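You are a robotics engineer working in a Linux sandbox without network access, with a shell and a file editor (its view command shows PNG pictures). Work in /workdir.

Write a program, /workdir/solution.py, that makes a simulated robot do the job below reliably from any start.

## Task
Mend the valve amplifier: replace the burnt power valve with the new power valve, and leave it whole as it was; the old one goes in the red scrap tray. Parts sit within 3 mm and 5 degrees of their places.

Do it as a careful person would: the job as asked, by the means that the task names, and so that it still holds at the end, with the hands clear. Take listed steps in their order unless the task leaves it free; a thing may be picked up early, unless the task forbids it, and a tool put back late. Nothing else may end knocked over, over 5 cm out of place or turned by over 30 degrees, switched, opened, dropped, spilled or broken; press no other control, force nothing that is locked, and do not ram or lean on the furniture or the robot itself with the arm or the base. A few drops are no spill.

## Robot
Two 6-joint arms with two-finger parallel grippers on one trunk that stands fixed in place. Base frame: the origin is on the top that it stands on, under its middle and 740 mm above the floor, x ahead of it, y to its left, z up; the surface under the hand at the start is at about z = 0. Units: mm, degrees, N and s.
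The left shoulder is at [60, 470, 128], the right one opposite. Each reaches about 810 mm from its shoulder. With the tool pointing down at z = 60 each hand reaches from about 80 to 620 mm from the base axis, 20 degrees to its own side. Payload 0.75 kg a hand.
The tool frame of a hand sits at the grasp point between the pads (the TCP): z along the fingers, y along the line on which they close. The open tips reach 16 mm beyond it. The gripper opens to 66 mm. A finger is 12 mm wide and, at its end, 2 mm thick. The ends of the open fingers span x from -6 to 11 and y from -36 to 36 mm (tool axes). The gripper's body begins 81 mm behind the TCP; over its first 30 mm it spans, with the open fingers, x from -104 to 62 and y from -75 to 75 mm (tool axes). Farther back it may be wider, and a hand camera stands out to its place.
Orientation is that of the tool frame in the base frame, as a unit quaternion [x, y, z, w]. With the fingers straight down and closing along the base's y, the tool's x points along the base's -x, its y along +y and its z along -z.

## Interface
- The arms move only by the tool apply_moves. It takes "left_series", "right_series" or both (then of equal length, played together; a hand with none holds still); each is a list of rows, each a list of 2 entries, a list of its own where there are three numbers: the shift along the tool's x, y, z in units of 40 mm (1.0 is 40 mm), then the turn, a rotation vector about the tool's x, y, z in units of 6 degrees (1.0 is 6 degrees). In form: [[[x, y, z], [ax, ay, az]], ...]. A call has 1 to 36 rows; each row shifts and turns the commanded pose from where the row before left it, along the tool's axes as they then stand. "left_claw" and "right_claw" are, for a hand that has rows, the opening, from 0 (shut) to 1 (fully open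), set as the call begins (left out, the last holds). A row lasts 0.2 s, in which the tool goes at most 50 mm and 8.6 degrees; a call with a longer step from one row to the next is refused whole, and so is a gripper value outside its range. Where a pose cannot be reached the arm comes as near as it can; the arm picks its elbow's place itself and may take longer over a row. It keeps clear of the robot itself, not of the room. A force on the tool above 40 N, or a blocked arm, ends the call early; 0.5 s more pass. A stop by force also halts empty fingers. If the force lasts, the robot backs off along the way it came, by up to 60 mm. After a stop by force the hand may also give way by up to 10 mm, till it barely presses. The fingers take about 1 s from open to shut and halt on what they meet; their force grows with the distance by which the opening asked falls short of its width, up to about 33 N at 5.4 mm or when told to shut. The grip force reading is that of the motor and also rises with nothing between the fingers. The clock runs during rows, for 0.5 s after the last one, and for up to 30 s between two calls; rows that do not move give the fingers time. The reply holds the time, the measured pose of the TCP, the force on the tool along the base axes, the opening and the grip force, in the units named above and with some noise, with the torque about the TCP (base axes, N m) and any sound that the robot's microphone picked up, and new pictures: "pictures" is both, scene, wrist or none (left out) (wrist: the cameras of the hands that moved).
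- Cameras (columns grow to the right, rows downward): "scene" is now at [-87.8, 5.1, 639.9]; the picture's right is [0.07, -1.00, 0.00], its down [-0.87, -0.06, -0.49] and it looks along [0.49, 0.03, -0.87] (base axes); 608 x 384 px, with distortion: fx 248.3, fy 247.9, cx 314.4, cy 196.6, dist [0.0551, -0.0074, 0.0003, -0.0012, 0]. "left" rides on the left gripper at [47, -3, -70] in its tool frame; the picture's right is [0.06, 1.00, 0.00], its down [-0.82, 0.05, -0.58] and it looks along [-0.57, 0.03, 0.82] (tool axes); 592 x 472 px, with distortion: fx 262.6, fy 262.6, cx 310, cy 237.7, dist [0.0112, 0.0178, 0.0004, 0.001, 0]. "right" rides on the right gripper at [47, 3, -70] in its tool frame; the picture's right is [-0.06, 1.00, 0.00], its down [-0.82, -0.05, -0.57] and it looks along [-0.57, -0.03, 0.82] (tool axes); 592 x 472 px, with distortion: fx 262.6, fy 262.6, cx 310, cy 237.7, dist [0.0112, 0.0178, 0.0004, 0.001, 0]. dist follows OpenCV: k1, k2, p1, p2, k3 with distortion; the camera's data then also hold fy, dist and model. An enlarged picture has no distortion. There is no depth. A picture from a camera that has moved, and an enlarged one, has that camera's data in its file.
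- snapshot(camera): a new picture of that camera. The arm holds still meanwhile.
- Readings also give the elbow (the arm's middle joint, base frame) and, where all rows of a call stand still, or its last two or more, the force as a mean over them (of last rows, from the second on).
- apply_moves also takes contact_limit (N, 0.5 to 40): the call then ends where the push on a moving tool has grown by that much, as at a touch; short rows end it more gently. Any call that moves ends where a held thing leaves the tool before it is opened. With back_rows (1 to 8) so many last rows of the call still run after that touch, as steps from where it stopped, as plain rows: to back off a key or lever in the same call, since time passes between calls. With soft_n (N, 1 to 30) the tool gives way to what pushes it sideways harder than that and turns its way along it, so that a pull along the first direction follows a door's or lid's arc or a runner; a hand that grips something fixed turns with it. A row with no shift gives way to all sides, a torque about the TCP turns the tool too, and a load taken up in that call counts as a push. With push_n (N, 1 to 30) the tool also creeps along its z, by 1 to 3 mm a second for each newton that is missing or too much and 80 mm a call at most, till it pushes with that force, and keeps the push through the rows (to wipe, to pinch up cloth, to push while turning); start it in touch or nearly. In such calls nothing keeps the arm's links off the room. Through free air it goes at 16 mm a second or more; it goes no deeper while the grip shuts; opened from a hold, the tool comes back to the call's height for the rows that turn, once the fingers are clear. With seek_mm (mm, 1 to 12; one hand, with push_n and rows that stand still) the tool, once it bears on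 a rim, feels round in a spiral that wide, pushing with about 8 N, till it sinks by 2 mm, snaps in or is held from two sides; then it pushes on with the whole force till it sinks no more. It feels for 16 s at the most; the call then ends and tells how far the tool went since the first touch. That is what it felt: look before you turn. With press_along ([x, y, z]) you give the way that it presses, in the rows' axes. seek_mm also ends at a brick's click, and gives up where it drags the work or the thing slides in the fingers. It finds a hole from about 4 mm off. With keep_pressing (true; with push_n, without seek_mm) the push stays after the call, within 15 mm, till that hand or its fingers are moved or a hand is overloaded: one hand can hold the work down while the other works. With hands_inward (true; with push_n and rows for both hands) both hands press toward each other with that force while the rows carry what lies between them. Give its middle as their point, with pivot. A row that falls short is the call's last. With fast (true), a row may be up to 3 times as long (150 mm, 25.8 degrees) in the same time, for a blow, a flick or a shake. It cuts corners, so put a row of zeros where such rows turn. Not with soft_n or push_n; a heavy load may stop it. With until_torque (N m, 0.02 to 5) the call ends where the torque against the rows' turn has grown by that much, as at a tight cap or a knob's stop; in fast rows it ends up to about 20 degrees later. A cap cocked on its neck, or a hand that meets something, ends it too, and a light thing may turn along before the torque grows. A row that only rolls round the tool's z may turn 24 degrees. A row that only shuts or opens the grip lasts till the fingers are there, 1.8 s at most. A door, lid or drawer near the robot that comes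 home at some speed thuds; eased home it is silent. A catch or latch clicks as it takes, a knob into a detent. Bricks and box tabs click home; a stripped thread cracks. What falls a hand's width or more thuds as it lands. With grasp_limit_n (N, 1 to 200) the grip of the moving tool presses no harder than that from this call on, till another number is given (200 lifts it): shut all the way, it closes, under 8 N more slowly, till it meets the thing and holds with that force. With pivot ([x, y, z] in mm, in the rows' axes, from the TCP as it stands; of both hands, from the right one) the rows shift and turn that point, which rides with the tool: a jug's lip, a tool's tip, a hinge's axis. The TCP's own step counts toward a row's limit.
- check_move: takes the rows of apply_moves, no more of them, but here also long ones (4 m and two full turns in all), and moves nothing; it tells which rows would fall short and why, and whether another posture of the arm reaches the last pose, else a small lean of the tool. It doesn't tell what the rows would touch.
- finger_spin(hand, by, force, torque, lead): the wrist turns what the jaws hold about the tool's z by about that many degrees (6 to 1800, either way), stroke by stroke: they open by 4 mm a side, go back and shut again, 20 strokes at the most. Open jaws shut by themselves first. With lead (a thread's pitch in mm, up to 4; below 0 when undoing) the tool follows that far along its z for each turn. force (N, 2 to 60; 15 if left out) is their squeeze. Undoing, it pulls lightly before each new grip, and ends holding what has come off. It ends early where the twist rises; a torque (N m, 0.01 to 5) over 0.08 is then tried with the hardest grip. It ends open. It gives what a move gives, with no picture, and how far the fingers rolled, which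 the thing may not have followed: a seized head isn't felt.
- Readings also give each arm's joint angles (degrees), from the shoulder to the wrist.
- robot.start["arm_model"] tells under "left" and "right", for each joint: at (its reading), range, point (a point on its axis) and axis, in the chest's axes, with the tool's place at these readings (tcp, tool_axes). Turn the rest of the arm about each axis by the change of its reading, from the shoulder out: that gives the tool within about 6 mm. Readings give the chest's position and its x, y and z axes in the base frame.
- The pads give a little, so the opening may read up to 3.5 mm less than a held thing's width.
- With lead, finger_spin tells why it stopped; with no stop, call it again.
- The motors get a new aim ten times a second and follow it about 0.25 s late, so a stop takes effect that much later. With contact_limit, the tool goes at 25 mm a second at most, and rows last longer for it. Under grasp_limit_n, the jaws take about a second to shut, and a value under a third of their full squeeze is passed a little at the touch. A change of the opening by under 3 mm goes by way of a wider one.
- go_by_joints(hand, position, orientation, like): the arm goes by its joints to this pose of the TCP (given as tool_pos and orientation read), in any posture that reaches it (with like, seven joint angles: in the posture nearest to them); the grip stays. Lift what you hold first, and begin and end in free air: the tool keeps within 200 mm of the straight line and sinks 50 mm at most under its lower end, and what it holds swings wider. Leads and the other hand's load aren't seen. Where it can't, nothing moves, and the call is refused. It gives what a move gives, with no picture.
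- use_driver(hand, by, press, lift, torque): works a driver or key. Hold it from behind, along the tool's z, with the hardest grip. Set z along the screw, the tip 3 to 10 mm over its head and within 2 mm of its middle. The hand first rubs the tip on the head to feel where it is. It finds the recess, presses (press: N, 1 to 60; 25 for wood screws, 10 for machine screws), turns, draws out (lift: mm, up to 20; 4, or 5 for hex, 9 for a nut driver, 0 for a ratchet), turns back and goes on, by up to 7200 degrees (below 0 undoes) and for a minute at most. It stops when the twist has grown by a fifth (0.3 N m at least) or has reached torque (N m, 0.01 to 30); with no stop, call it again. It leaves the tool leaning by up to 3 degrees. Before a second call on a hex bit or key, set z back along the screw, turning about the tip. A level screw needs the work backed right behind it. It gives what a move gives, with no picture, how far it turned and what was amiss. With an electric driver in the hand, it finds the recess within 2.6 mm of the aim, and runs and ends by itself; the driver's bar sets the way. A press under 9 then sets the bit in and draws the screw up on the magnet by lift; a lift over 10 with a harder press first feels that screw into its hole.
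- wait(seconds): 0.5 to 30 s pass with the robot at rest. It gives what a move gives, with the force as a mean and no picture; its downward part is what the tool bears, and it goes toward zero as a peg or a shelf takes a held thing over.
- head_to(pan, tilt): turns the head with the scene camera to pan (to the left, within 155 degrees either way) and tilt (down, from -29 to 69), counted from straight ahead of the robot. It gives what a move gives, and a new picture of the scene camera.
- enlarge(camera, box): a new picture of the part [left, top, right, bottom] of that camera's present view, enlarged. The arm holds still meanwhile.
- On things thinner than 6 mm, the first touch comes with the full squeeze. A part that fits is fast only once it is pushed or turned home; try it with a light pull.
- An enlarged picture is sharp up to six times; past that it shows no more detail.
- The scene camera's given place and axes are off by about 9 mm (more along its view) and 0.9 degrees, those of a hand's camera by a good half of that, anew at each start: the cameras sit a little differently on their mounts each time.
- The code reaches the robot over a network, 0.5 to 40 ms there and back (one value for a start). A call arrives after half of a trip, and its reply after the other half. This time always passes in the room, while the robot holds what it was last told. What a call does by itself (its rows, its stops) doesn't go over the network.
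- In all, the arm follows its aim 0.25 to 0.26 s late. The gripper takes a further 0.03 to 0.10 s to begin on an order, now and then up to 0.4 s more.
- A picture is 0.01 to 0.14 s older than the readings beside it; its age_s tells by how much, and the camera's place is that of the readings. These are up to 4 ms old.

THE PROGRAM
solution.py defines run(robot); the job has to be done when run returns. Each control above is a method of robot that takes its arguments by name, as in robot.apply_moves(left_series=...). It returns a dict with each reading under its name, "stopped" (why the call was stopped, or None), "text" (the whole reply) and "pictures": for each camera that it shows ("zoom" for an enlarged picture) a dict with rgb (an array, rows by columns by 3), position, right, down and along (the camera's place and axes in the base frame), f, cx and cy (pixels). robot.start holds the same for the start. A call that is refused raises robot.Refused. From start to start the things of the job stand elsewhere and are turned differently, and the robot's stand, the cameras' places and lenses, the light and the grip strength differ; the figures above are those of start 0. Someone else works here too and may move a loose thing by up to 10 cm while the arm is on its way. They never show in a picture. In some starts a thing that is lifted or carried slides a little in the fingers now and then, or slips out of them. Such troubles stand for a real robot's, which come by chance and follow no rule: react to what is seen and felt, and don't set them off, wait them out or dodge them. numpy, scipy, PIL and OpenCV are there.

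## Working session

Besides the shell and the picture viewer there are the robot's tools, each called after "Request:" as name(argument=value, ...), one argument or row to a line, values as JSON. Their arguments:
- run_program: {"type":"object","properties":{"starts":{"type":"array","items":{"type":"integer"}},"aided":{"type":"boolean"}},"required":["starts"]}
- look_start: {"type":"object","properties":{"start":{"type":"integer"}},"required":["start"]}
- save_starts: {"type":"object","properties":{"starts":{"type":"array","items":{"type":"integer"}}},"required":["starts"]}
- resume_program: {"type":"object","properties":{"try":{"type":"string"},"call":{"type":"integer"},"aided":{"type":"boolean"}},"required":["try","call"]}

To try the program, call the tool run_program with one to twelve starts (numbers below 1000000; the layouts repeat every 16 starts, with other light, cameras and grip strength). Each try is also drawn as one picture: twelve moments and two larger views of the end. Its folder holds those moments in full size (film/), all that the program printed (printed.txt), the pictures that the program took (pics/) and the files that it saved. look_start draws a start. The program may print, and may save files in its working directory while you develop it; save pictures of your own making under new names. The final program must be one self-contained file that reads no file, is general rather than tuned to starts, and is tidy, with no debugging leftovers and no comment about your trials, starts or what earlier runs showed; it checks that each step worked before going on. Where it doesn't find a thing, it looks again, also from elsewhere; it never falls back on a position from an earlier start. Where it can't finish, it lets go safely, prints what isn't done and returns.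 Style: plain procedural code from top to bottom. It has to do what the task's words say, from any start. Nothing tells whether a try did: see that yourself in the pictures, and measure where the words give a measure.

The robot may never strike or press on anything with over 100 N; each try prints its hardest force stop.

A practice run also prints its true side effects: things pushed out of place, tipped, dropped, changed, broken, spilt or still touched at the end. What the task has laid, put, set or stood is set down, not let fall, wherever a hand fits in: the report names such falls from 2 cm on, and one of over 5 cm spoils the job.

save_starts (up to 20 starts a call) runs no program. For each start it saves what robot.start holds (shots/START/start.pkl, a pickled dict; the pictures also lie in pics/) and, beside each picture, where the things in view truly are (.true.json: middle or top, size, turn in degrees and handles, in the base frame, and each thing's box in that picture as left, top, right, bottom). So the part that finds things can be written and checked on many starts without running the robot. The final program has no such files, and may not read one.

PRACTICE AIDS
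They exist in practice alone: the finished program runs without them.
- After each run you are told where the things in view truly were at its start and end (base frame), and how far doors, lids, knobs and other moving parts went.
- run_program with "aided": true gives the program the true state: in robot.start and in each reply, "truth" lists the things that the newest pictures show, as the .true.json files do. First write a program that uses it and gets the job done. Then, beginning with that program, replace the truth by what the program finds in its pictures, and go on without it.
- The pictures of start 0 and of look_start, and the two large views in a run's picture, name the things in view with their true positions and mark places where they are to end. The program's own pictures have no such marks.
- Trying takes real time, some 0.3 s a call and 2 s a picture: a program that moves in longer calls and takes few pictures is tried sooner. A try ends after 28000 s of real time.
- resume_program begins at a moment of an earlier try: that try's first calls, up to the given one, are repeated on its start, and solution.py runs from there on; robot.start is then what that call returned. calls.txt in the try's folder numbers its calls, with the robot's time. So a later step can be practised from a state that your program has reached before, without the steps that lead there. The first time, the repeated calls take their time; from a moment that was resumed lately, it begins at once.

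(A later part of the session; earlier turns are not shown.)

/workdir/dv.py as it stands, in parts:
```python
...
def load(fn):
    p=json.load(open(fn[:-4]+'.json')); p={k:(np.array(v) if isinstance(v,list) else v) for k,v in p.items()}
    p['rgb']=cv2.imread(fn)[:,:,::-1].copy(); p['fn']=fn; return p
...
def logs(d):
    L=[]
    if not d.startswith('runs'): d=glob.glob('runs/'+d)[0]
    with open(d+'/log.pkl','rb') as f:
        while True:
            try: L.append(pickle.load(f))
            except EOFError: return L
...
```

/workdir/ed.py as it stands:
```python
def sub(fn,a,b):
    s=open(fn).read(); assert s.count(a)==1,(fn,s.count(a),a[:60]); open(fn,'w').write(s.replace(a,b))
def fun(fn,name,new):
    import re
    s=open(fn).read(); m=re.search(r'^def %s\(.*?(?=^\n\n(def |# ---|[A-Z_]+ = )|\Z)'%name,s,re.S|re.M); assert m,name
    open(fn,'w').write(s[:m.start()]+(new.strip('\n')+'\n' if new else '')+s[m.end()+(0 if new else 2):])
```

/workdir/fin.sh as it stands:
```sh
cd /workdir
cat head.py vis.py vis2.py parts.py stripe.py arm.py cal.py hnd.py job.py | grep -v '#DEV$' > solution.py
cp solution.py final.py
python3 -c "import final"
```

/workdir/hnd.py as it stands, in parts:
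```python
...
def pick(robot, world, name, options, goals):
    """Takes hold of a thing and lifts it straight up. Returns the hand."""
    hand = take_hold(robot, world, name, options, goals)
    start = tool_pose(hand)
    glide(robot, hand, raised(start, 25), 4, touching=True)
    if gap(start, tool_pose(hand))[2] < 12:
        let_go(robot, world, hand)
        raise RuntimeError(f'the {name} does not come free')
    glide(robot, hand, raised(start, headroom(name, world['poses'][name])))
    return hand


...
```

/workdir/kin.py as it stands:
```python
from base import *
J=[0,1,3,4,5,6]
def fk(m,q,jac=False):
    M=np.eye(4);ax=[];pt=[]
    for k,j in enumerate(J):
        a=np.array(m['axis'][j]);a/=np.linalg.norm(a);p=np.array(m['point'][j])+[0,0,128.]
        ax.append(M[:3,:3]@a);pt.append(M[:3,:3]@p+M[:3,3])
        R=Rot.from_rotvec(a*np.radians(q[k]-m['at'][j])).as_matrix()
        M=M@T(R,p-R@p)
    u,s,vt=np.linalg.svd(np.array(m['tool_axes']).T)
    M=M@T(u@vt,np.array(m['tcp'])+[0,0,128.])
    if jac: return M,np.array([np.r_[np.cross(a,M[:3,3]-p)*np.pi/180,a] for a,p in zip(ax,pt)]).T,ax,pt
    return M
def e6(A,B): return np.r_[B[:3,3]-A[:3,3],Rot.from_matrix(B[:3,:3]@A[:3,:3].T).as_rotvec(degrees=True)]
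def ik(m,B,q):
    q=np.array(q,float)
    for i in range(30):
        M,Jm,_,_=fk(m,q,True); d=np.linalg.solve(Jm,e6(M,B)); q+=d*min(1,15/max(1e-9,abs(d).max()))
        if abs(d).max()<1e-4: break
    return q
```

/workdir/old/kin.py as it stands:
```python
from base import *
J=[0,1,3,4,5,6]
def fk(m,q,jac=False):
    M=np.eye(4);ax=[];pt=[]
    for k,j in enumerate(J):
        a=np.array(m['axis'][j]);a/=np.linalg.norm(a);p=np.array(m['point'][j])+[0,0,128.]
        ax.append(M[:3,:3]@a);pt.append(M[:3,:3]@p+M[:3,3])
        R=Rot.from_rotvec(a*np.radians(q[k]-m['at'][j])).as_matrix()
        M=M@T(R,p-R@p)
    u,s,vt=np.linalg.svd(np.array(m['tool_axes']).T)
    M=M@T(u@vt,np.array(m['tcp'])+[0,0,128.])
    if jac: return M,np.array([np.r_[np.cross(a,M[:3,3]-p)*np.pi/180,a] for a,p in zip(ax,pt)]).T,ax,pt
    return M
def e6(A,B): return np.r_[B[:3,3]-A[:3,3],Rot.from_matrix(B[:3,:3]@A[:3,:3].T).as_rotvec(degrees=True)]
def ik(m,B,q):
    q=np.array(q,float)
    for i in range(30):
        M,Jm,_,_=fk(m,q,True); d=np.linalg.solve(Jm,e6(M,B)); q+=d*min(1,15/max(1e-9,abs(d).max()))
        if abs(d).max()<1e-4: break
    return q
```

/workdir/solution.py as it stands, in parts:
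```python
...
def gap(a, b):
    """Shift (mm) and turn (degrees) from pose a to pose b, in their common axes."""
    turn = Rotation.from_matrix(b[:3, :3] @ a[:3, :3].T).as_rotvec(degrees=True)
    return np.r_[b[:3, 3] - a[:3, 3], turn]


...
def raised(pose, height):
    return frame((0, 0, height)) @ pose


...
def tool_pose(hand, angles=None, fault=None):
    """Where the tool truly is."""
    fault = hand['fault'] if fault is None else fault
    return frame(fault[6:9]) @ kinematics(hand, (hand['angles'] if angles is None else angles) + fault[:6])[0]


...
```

Request:
run_program(
  starts=[74,75,76,77,78,79,80,81,82,83,84,85],
)

```text
start 74: the program ran to its end; ended at 360 s after 161 calls; force stops 0; side effects: none; picture: runs/023_start74/film.png
truly, at the start (base frame, mm): grey valve amplifier middle [255.0, -69.0, 67.0], turned -167.0 degrees; red driver valve middle [303.0, -12.0, 90.0], turned -167.0 degrees; new power valve middle [194.0, -315.0, 46.0], turned -157.0 degrees; brown rectifier valve middle [186.0, -39.0, 94.0], turned -167.0 degrees; black valve cage middle [245.0, -26.0, 118.0], turned -167.0 degrees; burnt power valve middle [245.0, -26.0, 98.0], turned -167.0 degrees; red scrap tray top [127.0, 244.0, 4.0], turned -101.0 degrees; wooden valve holder middle [116.0, -278.0, 12.0], turned -84.0 degrees; red scrap tray middle [127.0, 244.0, 15.0], turned -101.0 degrees; red t-shirt middle [512.0, -423.0, 44.0], its own corners (two of the hem, then the upper outer ends) [[418.0, -430.0, 3.0], [522.0, -404.0, 2.0], [431.0, -551.0, 12.0], [443.0, -363.0, 1.0]], the middle of its top edge [622.0, -455.0, 5.0], 12% lying open; blue polishing cloth middle [472.0, 438.0, 1.0], its own corners [[344.0, 569.0, 2.0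], [339.0, 320.0, 1.0], [592.0, 312.0, 1.0], [596.0, 562.0, 1.0]], 100% lying open
truly, at the end (base frame, mm): grey valve amplifier middle [255.0, -69.0, 67.0], turned -167.0 degrees; red driver valve middle [303.0, -12.0, 90.0], turned -167.0 degrees; new power valve middle [245.0, -26.0, 98.0], turned -167.0 degrees; brown rectifier valve middle [186.0, -39.0, 94.0], turned -167.0 degrees; black valve cage middle [245.0, -26.0, 118.0], turned -167.0 degrees; burnt power valve middle [124.0, 246.0, 19.0], turned 160.0 degrees; red scrap tray top [127.0, 244.0, 4.0], turned -101.0 degrees; red t-shirt middle [512.0, -423.0, 44.0], its own corners (two of the hem, then the upper outer ends) [[418.0, -430.0, 3.0], [522.0, -404.0, 2.0], [431.0, -551.0, 12.0], [443.0, -363.0, 1.0]], the middle of its top edge [622.0, -455.0, 5.0], 12% lying open; blue polishing cloth middle [472.0, 438.0, 1.0], its own corners [[344.0, 569.0, 2.0], [339.0, 320.0, 1.0], [592.0, 312.0, 1.0], [596.0, 562.0, 1.0]], 100% lying open; wooden valve holder middle [116.0, -278.0, 12.0], turned -84.0 degrees; red scrap tray middle [127.0, 244.0, 15.0], turned -101.0 degrees

start 75: the program ran to its end; ended at 392 s after 161 calls; force stops 0; side effects: none; picture: runs/023_start75/film.png
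truly, at the start (base frame, mm): grey valve amplifier middle [281.0, -34.0, 67.0], turned -122.0 degrees; red driver valve middle [275.0, 40.0, 90.0], turned -122.0 degrees; new power valve middle [239.0, -337.0, 46.0], turned -36.0 degrees; brown rectifier valve middle [211.0, -61.0, 94.0], turned -122.0 degrees; black valve cage middle [243.0, -11.0, 118.0], turned -122.0 degrees; burnt power valve middle [243.0, -11.0, 98.0], turned -122.0 degrees; red scrap tray top [67.0, 283.0, 4.0], turned -72.0 degrees; red t-shirt middle [512.0, -422.0, 44.0], its own corners (two of the hem, then the upper outer ends) [[418.0, -430.0, 3.0], [522.0, -404.0, 2.0], [431.0, -551.0, 12.0], [443.0, -363.0, 1.0]], the middle of its top edge [622.0, -454.0, 5.0], 12% lying open; wooden valve holder middle [89.0, -273.0, 12.0], turned -89.0 degrees; red scrap tray middle [67.0, 283.0, 15.0], turned -72.0 degrees
truly, at the end (base frame, mm): grey valve amplifier middle [281.0, -34.0, 67.0], turned -122.0 degrees; red driver valve middle [275.0, 40.0, 90.0], turned -122.0 degrees; new power valve middle [243.0, -11.0, 98.0], turned -123.0 degrees; brown rectifier valve middle [211.0, -61.0, 94.0], turned -122.0 degrees; black valve cage middle [243.0, -11.0, 118.0], turned -122.0 degrees; burnt power valve middle [65.0, 284.0, 20.0], turned -176.0 degrees; red scrap tray top [67.0, 283.0, 4.0], turned -72.0 degrees; red t-shirt middle [512.0, -422.0, 44.0], its own corners (two of the hem, then the upper outer ends) [[418.0, -430.0, 3.0], [522.0, -404.0, 2.0], [431.0, -551.0, 12.0], [443.0, -363.0, 1.0]], the middle of its top edge [622.0, -454.0, 5.0], 12% lying open; blue polishing cloth middle [472.0, 438.0, 1.0], its own corners [[344.0, 569.0, 2.0], [339.0, 320.0, 1.0], [592.0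, 313.0, 1.0], [596.0, 562.0, 1.0]], 100% lying open; wooden valve holder middle [89.0, -273.0, 12.0], turned -89.0 degrees; red scrap tray middle [67.0, 283.0, 15.0], turned -72.0 degrees

start 76: the program ran to its end; ended at 353 s after 156 calls; force stops 0; side effects: none; picture: runs/023_start76/film.png
truly, at the start (base frame, mm): grey valve amplifier middle [255.0, 8.0, 67.0], turned -90.0 degrees; red driver valve middle [210.0, 68.0, 90.0], turned -90.0 degrees; new power valve middle [97.0, -190.0, 46.0], turned -144.0 degrees; brown rectifier valve middle [210.0, -52.0, 94.0], turned -90.0 degrees; black valve cage middle [210.0, 8.0, 118.0], turned -90.0 degrees; burnt power valve middle [210.0, 8.0, 98.0], turned -90.0 degrees; red scrap tray top [71.0, 244.0, 4.0], turned -72.0 degrees; wooden valve holder middle [166.0, -301.0, 12.0], turned -66.0 degrees; red scrap tray middle [71.0, 244.0, 15.0], turned -72.0 degrees; red t-shirt middle [512.0, -423.0, 44.0], its own corners (two of the hem, then the upper outer ends) [[418.0, -430.0, 3.0], [522.0, -404.0, 2.0], [431.0, -551.0, 12.0], [443.0, -363.0, 1.0]], the middle of its top edge [622.0, -455.0, 5.0], 12% lying open; blue polishing cloth middle [472.0, 438.0, 1.0], its own corners [[344.0, 569.0, 2.0], [339.0, 320.0, 1.0], [592.0, 312.0, 1.0], [596.0, 562.0, 1.0]], 100% lying open
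truly, at the end (base frame, mm): grey valve amplifier middle [255.0, 8.0, 67.0], turned -90.0 degrees; red driver valve middle [210.0, 68.0, 90.0], turned -90.0 degrees; new power valve middle [210.0, 8.0, 98.0], turned -90.0 degrees; brown rectifier valve middle [210.0, -52.0, 94.0], turned -90.0 degrees; black valve cage middle [210.0, 8.0, 118.0], turned -90.0 degrees; burnt power valve middle [61.0, 242.0, 19.0], turned 22.0 degrees; red scrap tray top [71.0, 244.0, 4.0], turned -72.0 degrees; red t-shirt middle [512.0, -423.0, 44.0], its own corners (two of the hem, then the upper outer ends) [[418.0, -430.0, 3.0], [522.0, -404.0, 2.0], [431.0, -551.0, 12.0], [443.0, -363.0, 1.0]], the middle of its top edge [622.0, -455.0, 5.0], 12% lying open; blue polishing cloth middle [472.0, 438.0, 1.0], its own corners [[344.0, 569.0, 2.0], [339.0, 320.0, 1.0], [592.0, 312.0, 1.0], [596.0, 562.0, 1.0]], 100% lying open; wooden valve holder middle [166.0, -301.0, 12.0], turned -66.0 degrees; red scrap tray middle [71.0, 244.0, 15.0], turned -72.0 degrees

start 77: the program ran to its end; ended at 386 s after 177 calls; force stops 0; side effects: none; picture: runs/023_start77/film.png
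truly, at the start (base frame, mm): grey valve amplifier middle [273.0, -19.0, 67.0], turned -112.0 degrees; red driver valve middle [255.0, 53.0, 90.0], turned -112.0 degrees; new power valve middle [33.0, -83.0, 46.0], turned -165.0 degrees; brown rectifier valve middle [209.0, -57.0, 94.0], turned -112.0 degrees; black valve cage middle [232.0, -2.0, 118.0], turned -112.0 degrees; burnt power valve middle [232.0, -2.0, 98.0], turned -112.0 degrees; red scrap tray top [167.0, 257.0, 4.0], turned -90.0 degrees; red scrap tray middle [167.0, 257.0, 15.0], turned -90.0 degrees; wooden valve holder middle [158.0, -289.0, 12.0], turned -81.0 degrees; blue polishing cloth middle [472.0, 438.0, 1.0], its own corners [[344.0, 569.0, 2.0], [339.0, 320.0, 1.0], [592.0, 312.0, 1.0], [596.0, 562.0, 1.0]], 100% lying open
truly, at the end (base frame, mm): grey valve amplifier middle [273.0, -19.0, 67.0], turned -112.0 degrees; red driver valve middle [255.0, 53.0, 90.0], turned -112.0 degrees; new power valve middle [232.0, -2.0, 98.0], turned -113.0 degrees; brown rectifier valve middle [209.0, -57.0, 94.0], turned -112.0 degrees; black valve cage middle [232.0, -2.0, 118.0], turned -112.0 degrees; burnt power valve middle [167.0, 257.0, 20.0], turned 132.0 degrees; red scrap tray top [167.0, 257.0, 4.0], turned -91.0 degrees; red t-shirt middle [512.0, -423.0, 44.0], its own corners (two of the hem, then the upper outer ends) [[418.0, -430.0, 3.0], [522.0, -404.0, 2.0], [431.0, -551.0, 12.0], [443.0, -363.0, 1.0]], the middle of its top edge [622.0, -455.0, 5.0], 12% lying open; blue polishing cloth middle [472.0, 438.0, 1.0], its own corners [[344.0, 569.0, 2.0], [339.0, 320.0, 1.0], [592.0, 312.0, 1.0], [596.0, 562.0, 1.0]], 100% lying open; wooden valve holder middle [158.0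, -289.0, 12.0], turned -81.0 degrees; red scrap tray middle [167.0, 257.0, 15.0], turned -91.0 degrees

start 78: the program ran to its end; ended at 507 s after 237 calls; force stops 0; side effects: none; picture: runs/023_start78/film.png
truly, at the start (base frame, mm): grey valve amplifier middle [225.0, -24.0, 67.0], turned -124.0 degrees; red driver valve middle [221.0, 51.0, 90.0], turned -124.0 degrees; new power valve middle [33.0, -255.0, 15.0], turned -95.0 degrees; brown rectifier valve middle [154.0, -48.0, 94.0], turned -124.0 degrees; black valve cage middle [187.0, 2.0, 118.0], turned -124.0 degrees; burnt power valve middle [187.0, 2.0, 98.0], turned -124.0 degrees; red scrap tray top [201.0, 259.0, 4.0], turned -89.0 degrees; red scrap tray middle [201.0, 259.0, 15.0], turned -89.0 degrees; wooden valve holder middle [145.0, -260.0, 12.0], turned -85.0 degrees
truly, at the end (base frame, mm): grey valve amplifier middle [225.0, -24.0, 67.0], turned -124.0 degrees; red driver valve middle [221.0, 51.0, 90.0], turned -124.0 degrees; new power valve middle [187.0, 2.0, 98.0], turned -126.0 degrees; brown rectifier valve middle [154.0, -48.0, 94.0], turned -124.0 degrees; black valve cage middle [187.0, 2.0, 118.0], turned -124.0 degrees; burnt power valve middle [194.0, 259.0, 19.0], turned -3.0 degrees; red scrap tray top [201.0, 258.0, 4.0], turned -89.0 degrees; red t-shirt middle [512.0, -423.0, 44.0], its own corners (two of the hem, then the upper outer ends) [[418.0, -430.0, 3.0], [522.0, -404.0, 2.0], [431.0, -551.0, 12.0], [443.0, -363.0, 1.0]], the middle of its top edge [622.0, -455.0, 5.0], 12% lying open; blue polishing cloth middle [472.0, 438.0, 1.0], its own corners [[344.0, 569.0, 2.0], [339.0, 320.0, 1.0], [592.0, 312.0, 1.0],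 [596.0, 562.0, 1.0]], 100% lying open; red scrap tray middle [201.0, 258.0, 15.0], turned -89.0 degrees; wooden valve holder middle [145.0, -260.0, 12.0], turned -85.0 degrees
Trouble while trying to put the cage back: the cage does not come free

start 79: the program ran to its end; ended at 380 s after 161 calls; force stops 0; side effects: none; picture: runs/023_start79/film.png
truly, at the start (base frame, mm): grey valve amplifier middle [277.0, -22.0, 67.0], turned -120.0 degrees; red driver valve middle [267.0, 53.0, 90.0], turned -120.0 degrees; new power valve middle [240.0, -234.0, 46.0], turned -11.0 degrees; brown rectifier valve middle [208.0, -51.0, 94.0], turned -120.0 degrees; black valve cage middle [237.0, 1.0, 118.0], turned -120.0 degrees; burnt power valve middle [237.0, 1.0, 98.0], turned -120.0 degrees; red scrap tray top [133.0, 259.0, 4.0], turned -92.0 degrees; wooden valve holder middle [126.0, -267.0, 12.0], turned -84.0 degrees; red scrap tray middle [133.0, 259.0, 15.0], turned -92.0 degrees
truly, at the end (base frame, mm): grey valve amplifier middle [277.0, -22.0, 67.0], turned -120.0 degrees; red driver valve middle [267.0, 53.0, 90.0], turned -120.0 degrees; new power valve middle [237.0, 1.0, 98.0], turned -120.0 degrees; brown rectifier valve middle [208.0, -51.0, 94.0], turned -120.0 degrees; black valve cage middle [237.0, 1.0, 118.0], turned -120.0 degrees; burnt power valve middle [123.0, 260.0, 19.0], turned 3.0 degrees; red scrap tray top [133.0, 259.0, 4.0], turned -92.0 degrees; red t-shirt middle [512.0, -423.0, 44.0], its own corners (two of the hem, then the upper outer ends) [[418.0, -430.0, 3.0], [522.0, -404.0, 2.0], [431.0, -551.0, 12.0], [443.0, -363.0, 1.0]], the middle of its top edge [622.0, -455.0, 5.0],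 12% lying open; blue polishing cloth middle [472.0, 438.0, 1.0], its own corners [[344.0, 569.0, 2.0], [339.0, 320.0, 1.0], [592.0, 312.0, 1.0], [596.0, 562.0, 1.0]], 100% lying open; red scrap tray middle [133.0, 259.0, 15.0], turned -92.0 degrees; wooden valve holder middle [126.0, -267.0, 12.0], turned -84.0 degrees

start 80: the program ran to its end; ended at 374 s after 169 calls; force stops 0; side effects: none; picture: runs/023_start80/film.png
truly, at the start (base frame, mm): grey valve amplifier middle [237.0, 25.0, 67.0], turned -70.0 degrees; red driver valve middle [174.0, 65.0, 90.0], turned -70.0 degrees; new power valve middle [211.0, -300.0, 46.0], turned 166.0 degrees; brown rectifier valve middle [216.0, -47.0, 94.0], turned -70.0 degrees; black valve cage middle [195.0, 9.0, 118.0], turned -70.0 degrees; burnt power valve middle [195.0, 9.0, 98.0], turned -70.0 degrees; red scrap tray top [210.0, 296.0, 4.0], turned -90.0 degrees; red t-shirt middle [512.0, -372.0, 44.0], its own corners (two of the hem, then the upper outer ends) [[418.0, -380.0, 3.0], [522.0, -354.0, 2.0], [431.0, -501.0, 12.0], [443.0, -313.0, 1.0]], the middle of its top edge [622.0, -404.0, 5.0], 12% lying open; red scrap tray middle [210.0, 296.0, 15.0], turned -90.0 degrees; wooden valve holder middle [178.0, -212.0, 12.0], turned -97.0 degrees
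truly, at the end (base frame, mm): grey valve amplifier middle [237.0, 25.0, 67.0], turned -70.0 degrees; red driver valve middle [174.0, 65.0, 90.0], turned -70.0 degrees; new power valve middle [195.0, 9.0, 98.0], turned -70.0 degrees; brown rectifier valve middle [216.0, -47.0, 94.0], turned -70.0 degrees; black valve cage middle [195.0, 9.0, 118.0], turned -70.0 degrees; burnt power valve middle [201.0, 304.0, 20.0], turned -166.0 degrees; red scrap tray top [210.0, 296.0, 4.0], turned -90.0 degrees; red t-shirt middle [512.0, -372.0, 44.0], its own corners (two of the hem, then the upper outer ends) [[418.0, -380.0, 3.0], [522.0, -354.0, 2.0], [431.0, -501.0, 12.0], [443.0, -313.0, 1.0]], the middle of its top edge [622.0, -404.0, 5.0], 12% lying open; blue polishing cloth middle [472.0, 488.0, 1.0], its own corners [[344.0, 619.0, 2.0], [339.0, 370.0, 1.0], [592.0, 363.0, 1.0], [596.0, 612.0, 1.0]], 100% lying open; red scrap tray middle [210.0, 296.0, 15.0], turned -90.0 degrees; wooden valve holder middle [178.0, -212.0, 12.0], turned -97.0 degrees

start 81: the program ran to its end; ended at 389 s after 172 calls; force stops 0; side effects: none; picture: runs/023_start81/film.png
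truly, at the start (base frame, mm): grey valve amplifier middle [237.0, -30.0, 67.0], turned -71.0 degrees; red driver valve middle [175.0, 12.0, 90.0], turned -71.0 degrees; new power valve middle [49.0, -248.0, 46.0], turned -151.0 degrees; brown rectifier valve middle [214.0, -101.0, 94.0], turned -71.0 degrees; black valve cage middle [194.0, -45.0, 118.0], turned -71.0 degrees; burnt power valve middle [194.0, -45.0, 98.0], turned -71.0 degrees; red scrap tray top [129.0, 244.0, 4.0], turned -100.0 degrees; wooden valve holder middle [169.0, -290.0, 12.0], turned -62.0 degrees; red scrap tray middle [129.0, 244.0, 15.0], turned -100.0 degrees
truly, at the end (base frame, mm): grey valve amplifier middle [237.0, -30.0, 67.0], turned -71.0 degrees; red driver valve middle [175.0, 12.0, 90.0], turned -71.0 degrees; new power valve middle [194.0, -45.0, 98.0], turned -72.0 degrees; brown rectifier valve middle [214.0, -101.0, 94.0], turned -71.0 degrees; black valve cage middle [194.0, -45.0, 118.0], turned -71.0 degrees; burnt power valve middle [127.0, 238.0, 20.0], turned -40.0 degrees; red scrap tray top [129.0, 244.0, 4.0], turned -100.0 degrees; red t-shirt middle [512.0, -422.0, 44.0], its own corners (two of the hem, then the upper outer ends) [[418.0, -430.0, 3.0], [522.0, -404.0, 2.0], [431.0, -551.0, 12.0], [443.0, -363.0, 1.0]], the middle of its top edge [622.0, -454.0, 5.0], 12% lying open; blue polishing cloth middle [472.0, 438.0, 1.0], its own corners [[344.0, 569.0, 2.0], [339.0, 320.0, 1.0], [592.0, 313.0, 1.0], [596.0, 562.0, 1.0]], 100% lying open; wooden valve holder middle [169.0, -290.0, 12.0], turned -62.0 degrees; red scrap tray middle [129.0, 244.0, 15.0], turned -100.0 degrees
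Trouble while trying to take the cage off: the cage slipped out of the fingers

start 82: the program ran to its end; ended at 451 s after 190 calls; force stops 0; side effects: none; picture: runs/023_start82/film.png
truly, at the start (base frame, mm): grey valve amplifier middle [238.0, -41.0, 67.0], turned -90.0 degrees; red driver valve middle [193.0, 19.0, 90.0], turned -90.0 degrees; new power valve middle [107.0, 38.0, 46.0], turned 133.0 degrees; brown rectifier valve middle [193.0, -101.0, 94.0], turned -90.0 degrees; black valve cage middle [193.0, -41.0, 118.0], turned -90.0 degrees; burnt power valve middle [193.0, -41.0, 98.0], turned -90.0 degrees; red scrap tray top [70.0, 229.0, 4.0], turned -59.0 degrees; red scrap tray middle [70.0, 229.0, 15.0], turned -59.0 degrees; wooden valve holder middle [123.0, -308.0, 12.0], turned -121.0 degrees; blue polishing cloth middle [472.0, 388.0, 1.0], its own corners [[344.0, 519.0, 2.0], [339.0, 270.0, 1.0], [592.0, 262.0, 1.0], [596.0, 512.0, 1.0]], 100% lying open; red t-shirt middle [512.0, -473.0, 44.0], its own corners (two of the hem, then the upper outer ends) [[418.0, -480.0, 3.0], [522.0, -454.0, 2.0], [431.0, -601.0, 12.0], [443.0, -413.0, 1.0]], the middle of its top edge [622.0, -505.0, 5.0], 12% lying open
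truly, at the end (base frame, mm): grey valve amplifier middle [238.0, -41.0, 67.0], turned -90.0 degrees; red driver valve middle [193.0, 19.0, 90.0], turned -90.0 degrees; new power valve middle [193.0, -41.0, 98.0], turned -90.0 degrees; brown rectifier valve middle [193.0, -101.0, 94.0], turned -90.0 degrees; black valve cage middle [193.0, -41.0, 118.0], turned -90.0 degrees; burnt power valve middle [69.0, 228.0, 20.0], turned 25.0 degrees; red scrap tray top [70.0, 229.0, 4.0], turned -59.0 degrees; red t-shirt middle [512.0, -473.0, 44.0], its own corners (two of the hem, then the upper outer ends) [[418.0, -480.0, 3.0], [522.0, -454.0, 2.0], [431.0, -601.0, 12.0], [443.0, -413.0, 1.0]], the middle of its top edge [622.0, -505.0, 5.0], 12% lying open; blue polishing cloth middle [472.0, 388.0, 1.0], its own corners [[344.0, 519.0, 2.0], [339.0, 270.0, 1.0], [592.0, 262.0, 1.0], [596.0, 512.0, 1.0]], 100% lying open; wooden valve holder middle [123.0, -308.0, 12.0], turned -121.0 degrees; red scrap tray middle [70.0, 229.0, 15.0], turned -59.0 degrees
Trouble while trying to put the cage back: the cage slipped out of the fingers

start 83: the program ran to its end; ended at 367 s after 152 calls; force stops 0; side effects: none; picture: runs/023_start83/film.png
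truly, at the start (base frame, mm): grey valve amplifier middle [207.0, -16.0, 67.0], turned -81.0 degrees; red driver valve middle [153.0, 37.0, 90.0], turned -81.0 degrees; new power valve middle [257.0, -341.0, 46.0], turned -107.0 degrees; brown rectifier valve middle [171.0, -82.0, 94.0], turned -81.0 degrees; black valve cage middle [162.0, -23.0, 118.0], turned -81.0 degrees; burnt power valve middle [162.0, -23.0, 98.0], turned -81.0 degrees; red scrap tray top [166.0, 254.0, 4.0], turned -111.0 degrees; wooden valve holder middle [153.0, -258.0, 12.0], turned -90.0 degrees; red scrap tray middle [166.0, 254.0, 15.0], turned -111.0 degrees; red t-shirt middle [512.0, -423.0, 44.0], its own corners (two of the hem, then the upper outer ends) [[418.0, -430.0, 3.0], [522.0, -404.0, 2.0], [431.0, -551.0, 12.0], [443.0, -363.0, 1.0]], the middle of its top edge [622.0, -455.0, 5.0], 12% lying open; blue polishing cloth middle [472.0, 438.0, 1.0], its own corners [[344.0, 569.0, 2.0], [339.0, 320.0, 1.0], [592.0, 312.0, 1.0], [596.0, 562.0, 1.0]], 100% lying open
truly, at the end (base frame, mm): grey valve amplifier middle [207.0, -16.0, 67.0], turned -81.0 degrees; red driver valve middle [153.0, 37.0, 90.0], turned -81.0 degrees; new power valve middle [162.0, -23.0, 98.0], turned -81.0 degrees; brown rectifier valve middle [171.0, -82.0, 94.0], turned -81.0 degrees; black valve cage middle [162.0, -23.0, 118.0], turned -81.0 degrees; burnt power valve middle [171.0, 251.0, 19.0], turned 164.0 degrees; red scrap tray top [166.0, 254.0, 4.0], turned -111.0 degrees; red t-shirt middle [512.0, -423.0, 44.0], its own corners (two of the hem, then the upper outer ends) [[418.0, -430.0, 3.0], [522.0, -404.0, 2.0], [431.0, -551.0, 12.0], [443.0, -363.0, 1.0]], the middle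 of its top edge [622.0, -455.0, 5.0], 12% lying open; blue polishing cloth middle [472.0, 438.0, 1.0], its own corners [[344.0, 569.0, 2.0], [339.0, 320.0, 1.0], [592.0, 312.0, 1.0], [596.0, 562.0, 1.0]], 100% lying open; red scrap tray middle [166.0, 254.0, 15.0], turned -111.0 degrees; wooden valve holder middle [153.0, -258.0, 12.0], turned -90.0 degrees

start 84: the program ran to its end; ended at 428 s after 191 calls; force stops 0; side effects: none; picture: runs/023_start84/film.png
truly, at the start (base frame, mm): grey valve amplifier middle [208.0, -29.0, 67.0], turned -79.0 degrees; red driver valve middle [152.0, 21.0, 90.0], turned -79.0 degrees; new power valve middle [15.0, -295.0, 46.0], turned -86.0 degrees; brown rectifier valve middle [175.0, -97.0, 94.0], turned -79.0 degrees; black valve cage middle [164.0, -38.0, 118.0], turned -79.0 degrees; burnt power valve middle [164.0, -38.0, 98.0], turned -79.0 degrees; red scrap tray top [161.0, 247.0, 4.0], turned -60.0 degrees; wooden valve holder middle [185.0, -280.0, 12.0], turned -75.0 degrees; red t-shirt middle [512.0, -423.0, 44.0], its own corners (two of the hem, then the upper outer ends) [[418.0, -430.0, 3.0], [522.0, -404.0, 2.0], [431.0, -551.0, 12.0], [443.0, -363.0, 1.0]], the middle of its top edge [622.0, -455.0, 5.0], 12% lying open; red scrap tray middle [161.0, 247.0, 15.0], turned -60.0 degrees
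truly, at the end (base frame, mm): grey valve amplifier middle [208.0, -29.0, 67.0], turned -79.0 degrees; red driver valve middle [152.0, 21.0, 90.0], turned -79.0 degrees; new power valve middle [164.0, -38.0, 98.0], turned -80.0 degrees; brown rectifier valve middle [175.0, -97.0, 94.0], turned -79.0 degrees; black valve cage middle [164.0, -38.0, 118.0], turned -79.0 degrees; burnt power valve middle [165.0, 251.0, 20.0], turned 61.0 degrees; red scrap tray top [161.0, 247.0, 4.0], turned -60.0 degrees; red t-shirt middle [512.0, -423.0, 44.0], its own corners (two of the hem, then the upper outer ends) [[418.0, -430.0, 3.0], [522.0, -404.0, 2.0], [431.0, -551.0, 12.0], [443.0, -363.0, 1.0]], the middle of its top edge [622.0, -455.0, 5.0], 12% lying open; blue polishing cloth middle [472.0, 438.0, 1.0], its own corners [[344.0, 569.0, 2.0], [339.0, 320.0, 1.0], [592.0, 312.0, 1.0], [596.0, 562.0, 1.0]], 100% lying open; wooden valve holder middle [185.0, -280.0, 12.0], turned -75.0 degrees; red scrap tray middle [161.0, 247.0, 15.0], turned -60.0 degrees
Trouble while trying to take the cage off: the cage slipped out of the fingers

start 85: the program ran to its end; ended at 384 s after 165 calls; force stops 0; side effects: none; picture: runs/023_start85/film.png
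truly, at the start (base frame, mm): grey valve amplifier middle [166.0, -5.0, 67.0], turned -91.0 degrees; red driver valve middle [122.0, 55.0, 90.0], turned -91.0 degrees; new power valve middle [201.0, -281.0, 46.0], turned -38.0 degrees; brown rectifier valve middle [120.0, -65.0, 94.0], turned -91.0 degrees; black valve cage middle [121.0, -5.0, 118.0], turned -91.0 degrees; burnt power valve middle [121.0, -5.0, 98.0], turned -91.0 degrees; red scrap tray top [83.0, 259.0, 4.0], turned -102.0 degrees; wooden valve holder middle [108.0, -268.0, 12.0], turned -118.0 degrees; red scrap tray middle [83.0, 259.0, 15.0], turned -102.0 degrees
truly, at the end (base frame, mm): grey valve amplifier middle [166.0, -5.0, 67.0], turned -91.0 degrees; red driver valve middle [122.0, 55.0, 90.0], turned -91.0 degrees; new power valve middle [121.0, -5.0, 98.0], turned -91.0 degrees; brown rectifier valve middle [120.0, -65.0, 94.0], turned -91.0 degrees; black valve cage middle [121.0, -5.0, 118.0], turned -91.0 degrees; burnt power valve middle [74.0, 271.0, 20.0], turned -48.0 degrees; red scrap tray top [83.0, 259.0, 4.0], turned -102.0 degrees; red t-shirt middle [512.0, -423.0, 44.0], its own corners (two of the hem, then the upper outer ends) [[418.0, -430.0, 3.0], [522.0, -404.0, 2.0], [431.0, -551.0, 12.0], [443.0, -363.0, 1.0]], the middle of its top edge [622.0, -455.0, 5.0], 12% lying open; blue polishing cloth middle [472.0, 438.0, 1.0], its own corners [[344.0, 569.0, 2.0], [339.0, 320.0, 1.0], [592.0, 312.0, 1.0], [596.0, 562.0, 1.0]], 100% lying open; wooden valve holder middle [108.0, -268.0, 12.0], turned -118.0 degrees; red scrap tray middle [83.0, 259.0, 15.0], turned -102.0 degrees
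```

```bash
cd /workdir; d=runs/023_start78; n=$(grep wait $d/calls.txt | cut -d' ' -f1); sed -n "$((n-18)),$((n+3))p" $d/calls.txt | tr '\n' ';'; echo; python3 - <<'E'
import cv2,numpy as np,glob,json
fs=sorted(glob.glob('/workdir/runs/023_start78/pics/*.png'))[-21:]
for f in fs:
    j=json.load(open(f[:-4]+'.json')); print(f.split('/')[-1],j['position'] if 'zoom' not in f else '',end=' | ')
fs=fs[2:14]
ims=[cv2.putText(cv2.resize(cv2.imread(f),(320,230)),f.split('/')[-1],(4,16),0,.5,(0,255,255)) for f in fs]
cv2.imwrite('/workdir/v/s78.png',np.vstack([np.hstack(ims[i:i+4]) for i in (0,4,8)]))
E
```

```text
182 396.8 s enlarge;183 401.0 s enlarge;184 403.6 s apply_moves;185 407.1 s apply_moves;186 407.8 s apply_moves;187 410.1 s apply_moves;188 411.7 s apply_moves;189 412.4 s apply_moves;190 414.9 s apply_moves;191 416.4 s apply_moves;192 417.9 s apply_moves;193 419.5 s apply_moves;194 421.0 s apply_moves;195 422.7 s apply_moves;196 425.4 s apply_moves;197 426.9 s apply_moves;198 428.7 s apply_moves;199 431.4 s apply_moves;200 434.9 s wait;201 436.7 s apply_moves;202 438.4 s apply_moves;203 442.0 s apply_moves;
206_zoom.png  | 209_right.png [143.6, -2.7, 195.3] | 210_zoom.png  | 216_zoom.png  | 217_zoom.png  | 218_zoom.png  | 221_right.png [349.3, -249.0, 211.1] | 225_right.png [346.1, -247.4, 198.8] | 241_scene.png [-93.9, -0.0, 634.4] | 242_zoom.png  | 243_zoom.png  | 244_zoom.png  | 247_right.png [337.8, -255.5, 210.1] | 253_right.png [340.0, -255.5, 196.9] | 260_right.png [155.9, -44.6, 338.3] | 261_zoom.png  | 264_right.png [156.0, -43.7, 246.6] | 265_zoom.png  | 270_right.png [155.6, -44.9, 230.8] | 271_zoom.png  | 276_zoom.png  | 
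```

View /workdir/v/s78.png

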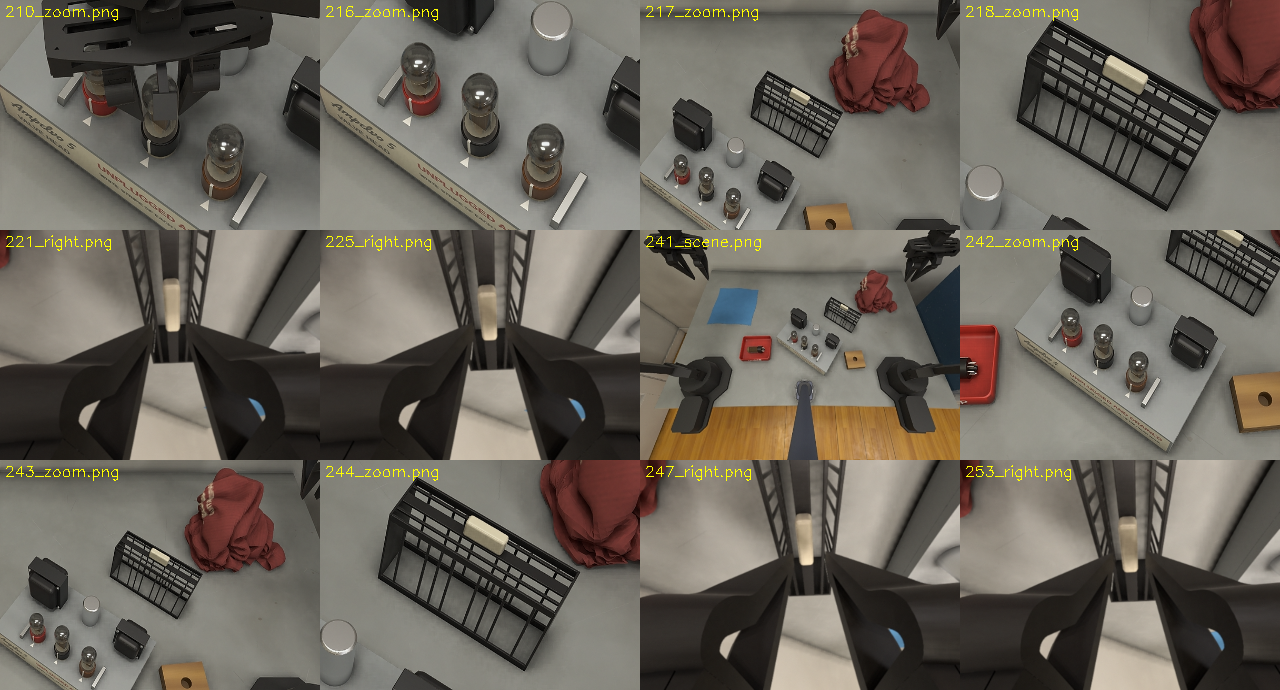

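```bash
cd /workdir; cat > t24.py <<'E'
from dv import *
import os,re
R={}
for d in sorted(glob.glob('runs/01*')+glob.glob('runs/020*')):
    if not os.path.exists(d+'/log.pkl') or not os.path.exists(d+'/out.txt'): continue
    if 'raised(start, 25)' not in open(d+'/solution.py').read(): continue
    L=logs(d)
    for l in open(d+'/out.txt'):
        m=re.match(r'(\d+) width ([\d.]+)',l)
        if m and int(m[1])+2<len(L):
            i=int(m[1]);s=[k for k in L[i][1] if k.endswith('_series')][0].split('_')[0]
            z=[L[j][2][s+'_tool_pos'][2] for j in (i,i+1)]
            if L[i+1][2]['stopped'] or s+'_claw' in L[i+1][1]: continue
            R.setdefault(('valve' if 20<float(m[2])<35 else 'cage','pop' if 'pop' in L[i+1][2]['text'] else 'loose'),[]).append(z[1]-z[0])
for k,v in R.items(): print(k,len(v),np.sort(v)[:8],np.median(v),max(v))
E
python3 t24.py
```

```text
('cage', 'pop') 54 [11.1 15.9 18.6 19.2 19.2 19.4 19.7 19.7] 21.749999999999986 25.30000000000001
('valve', 'pop') 44 [22.2 22.2 22.4 22.6 22.9 22.9 23.1 23.1] 25.000000000000007 28.19999999999999
('valve', 'loose') 44 [23.4 24.6 24.6 24.9 25.  25.2 25.2 25.2] 26.25 27.900000000000006
('cage', 'loose') 55 [13.5 14.9 15.3 16.1 17.2 17.4 17.5 17.5] 21.80000000000001 25.19999999999999
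```

```bash
cd /workdir; python3 - <<'E'
from ed import *
sub('hnd.py',"    if gap(start, tool_pose(hand))[2] < 12:\n","    if gap(start, tool_pose(hand))[2] < 5:\n")
E
sh fin.sh; diff solution.py final_v3.py
```

```text
974c974
<     if gap(start, tool_pose(hand))[2] < 5:
---
>     if gap(start, tool_pose(hand))[2] < 12:
```

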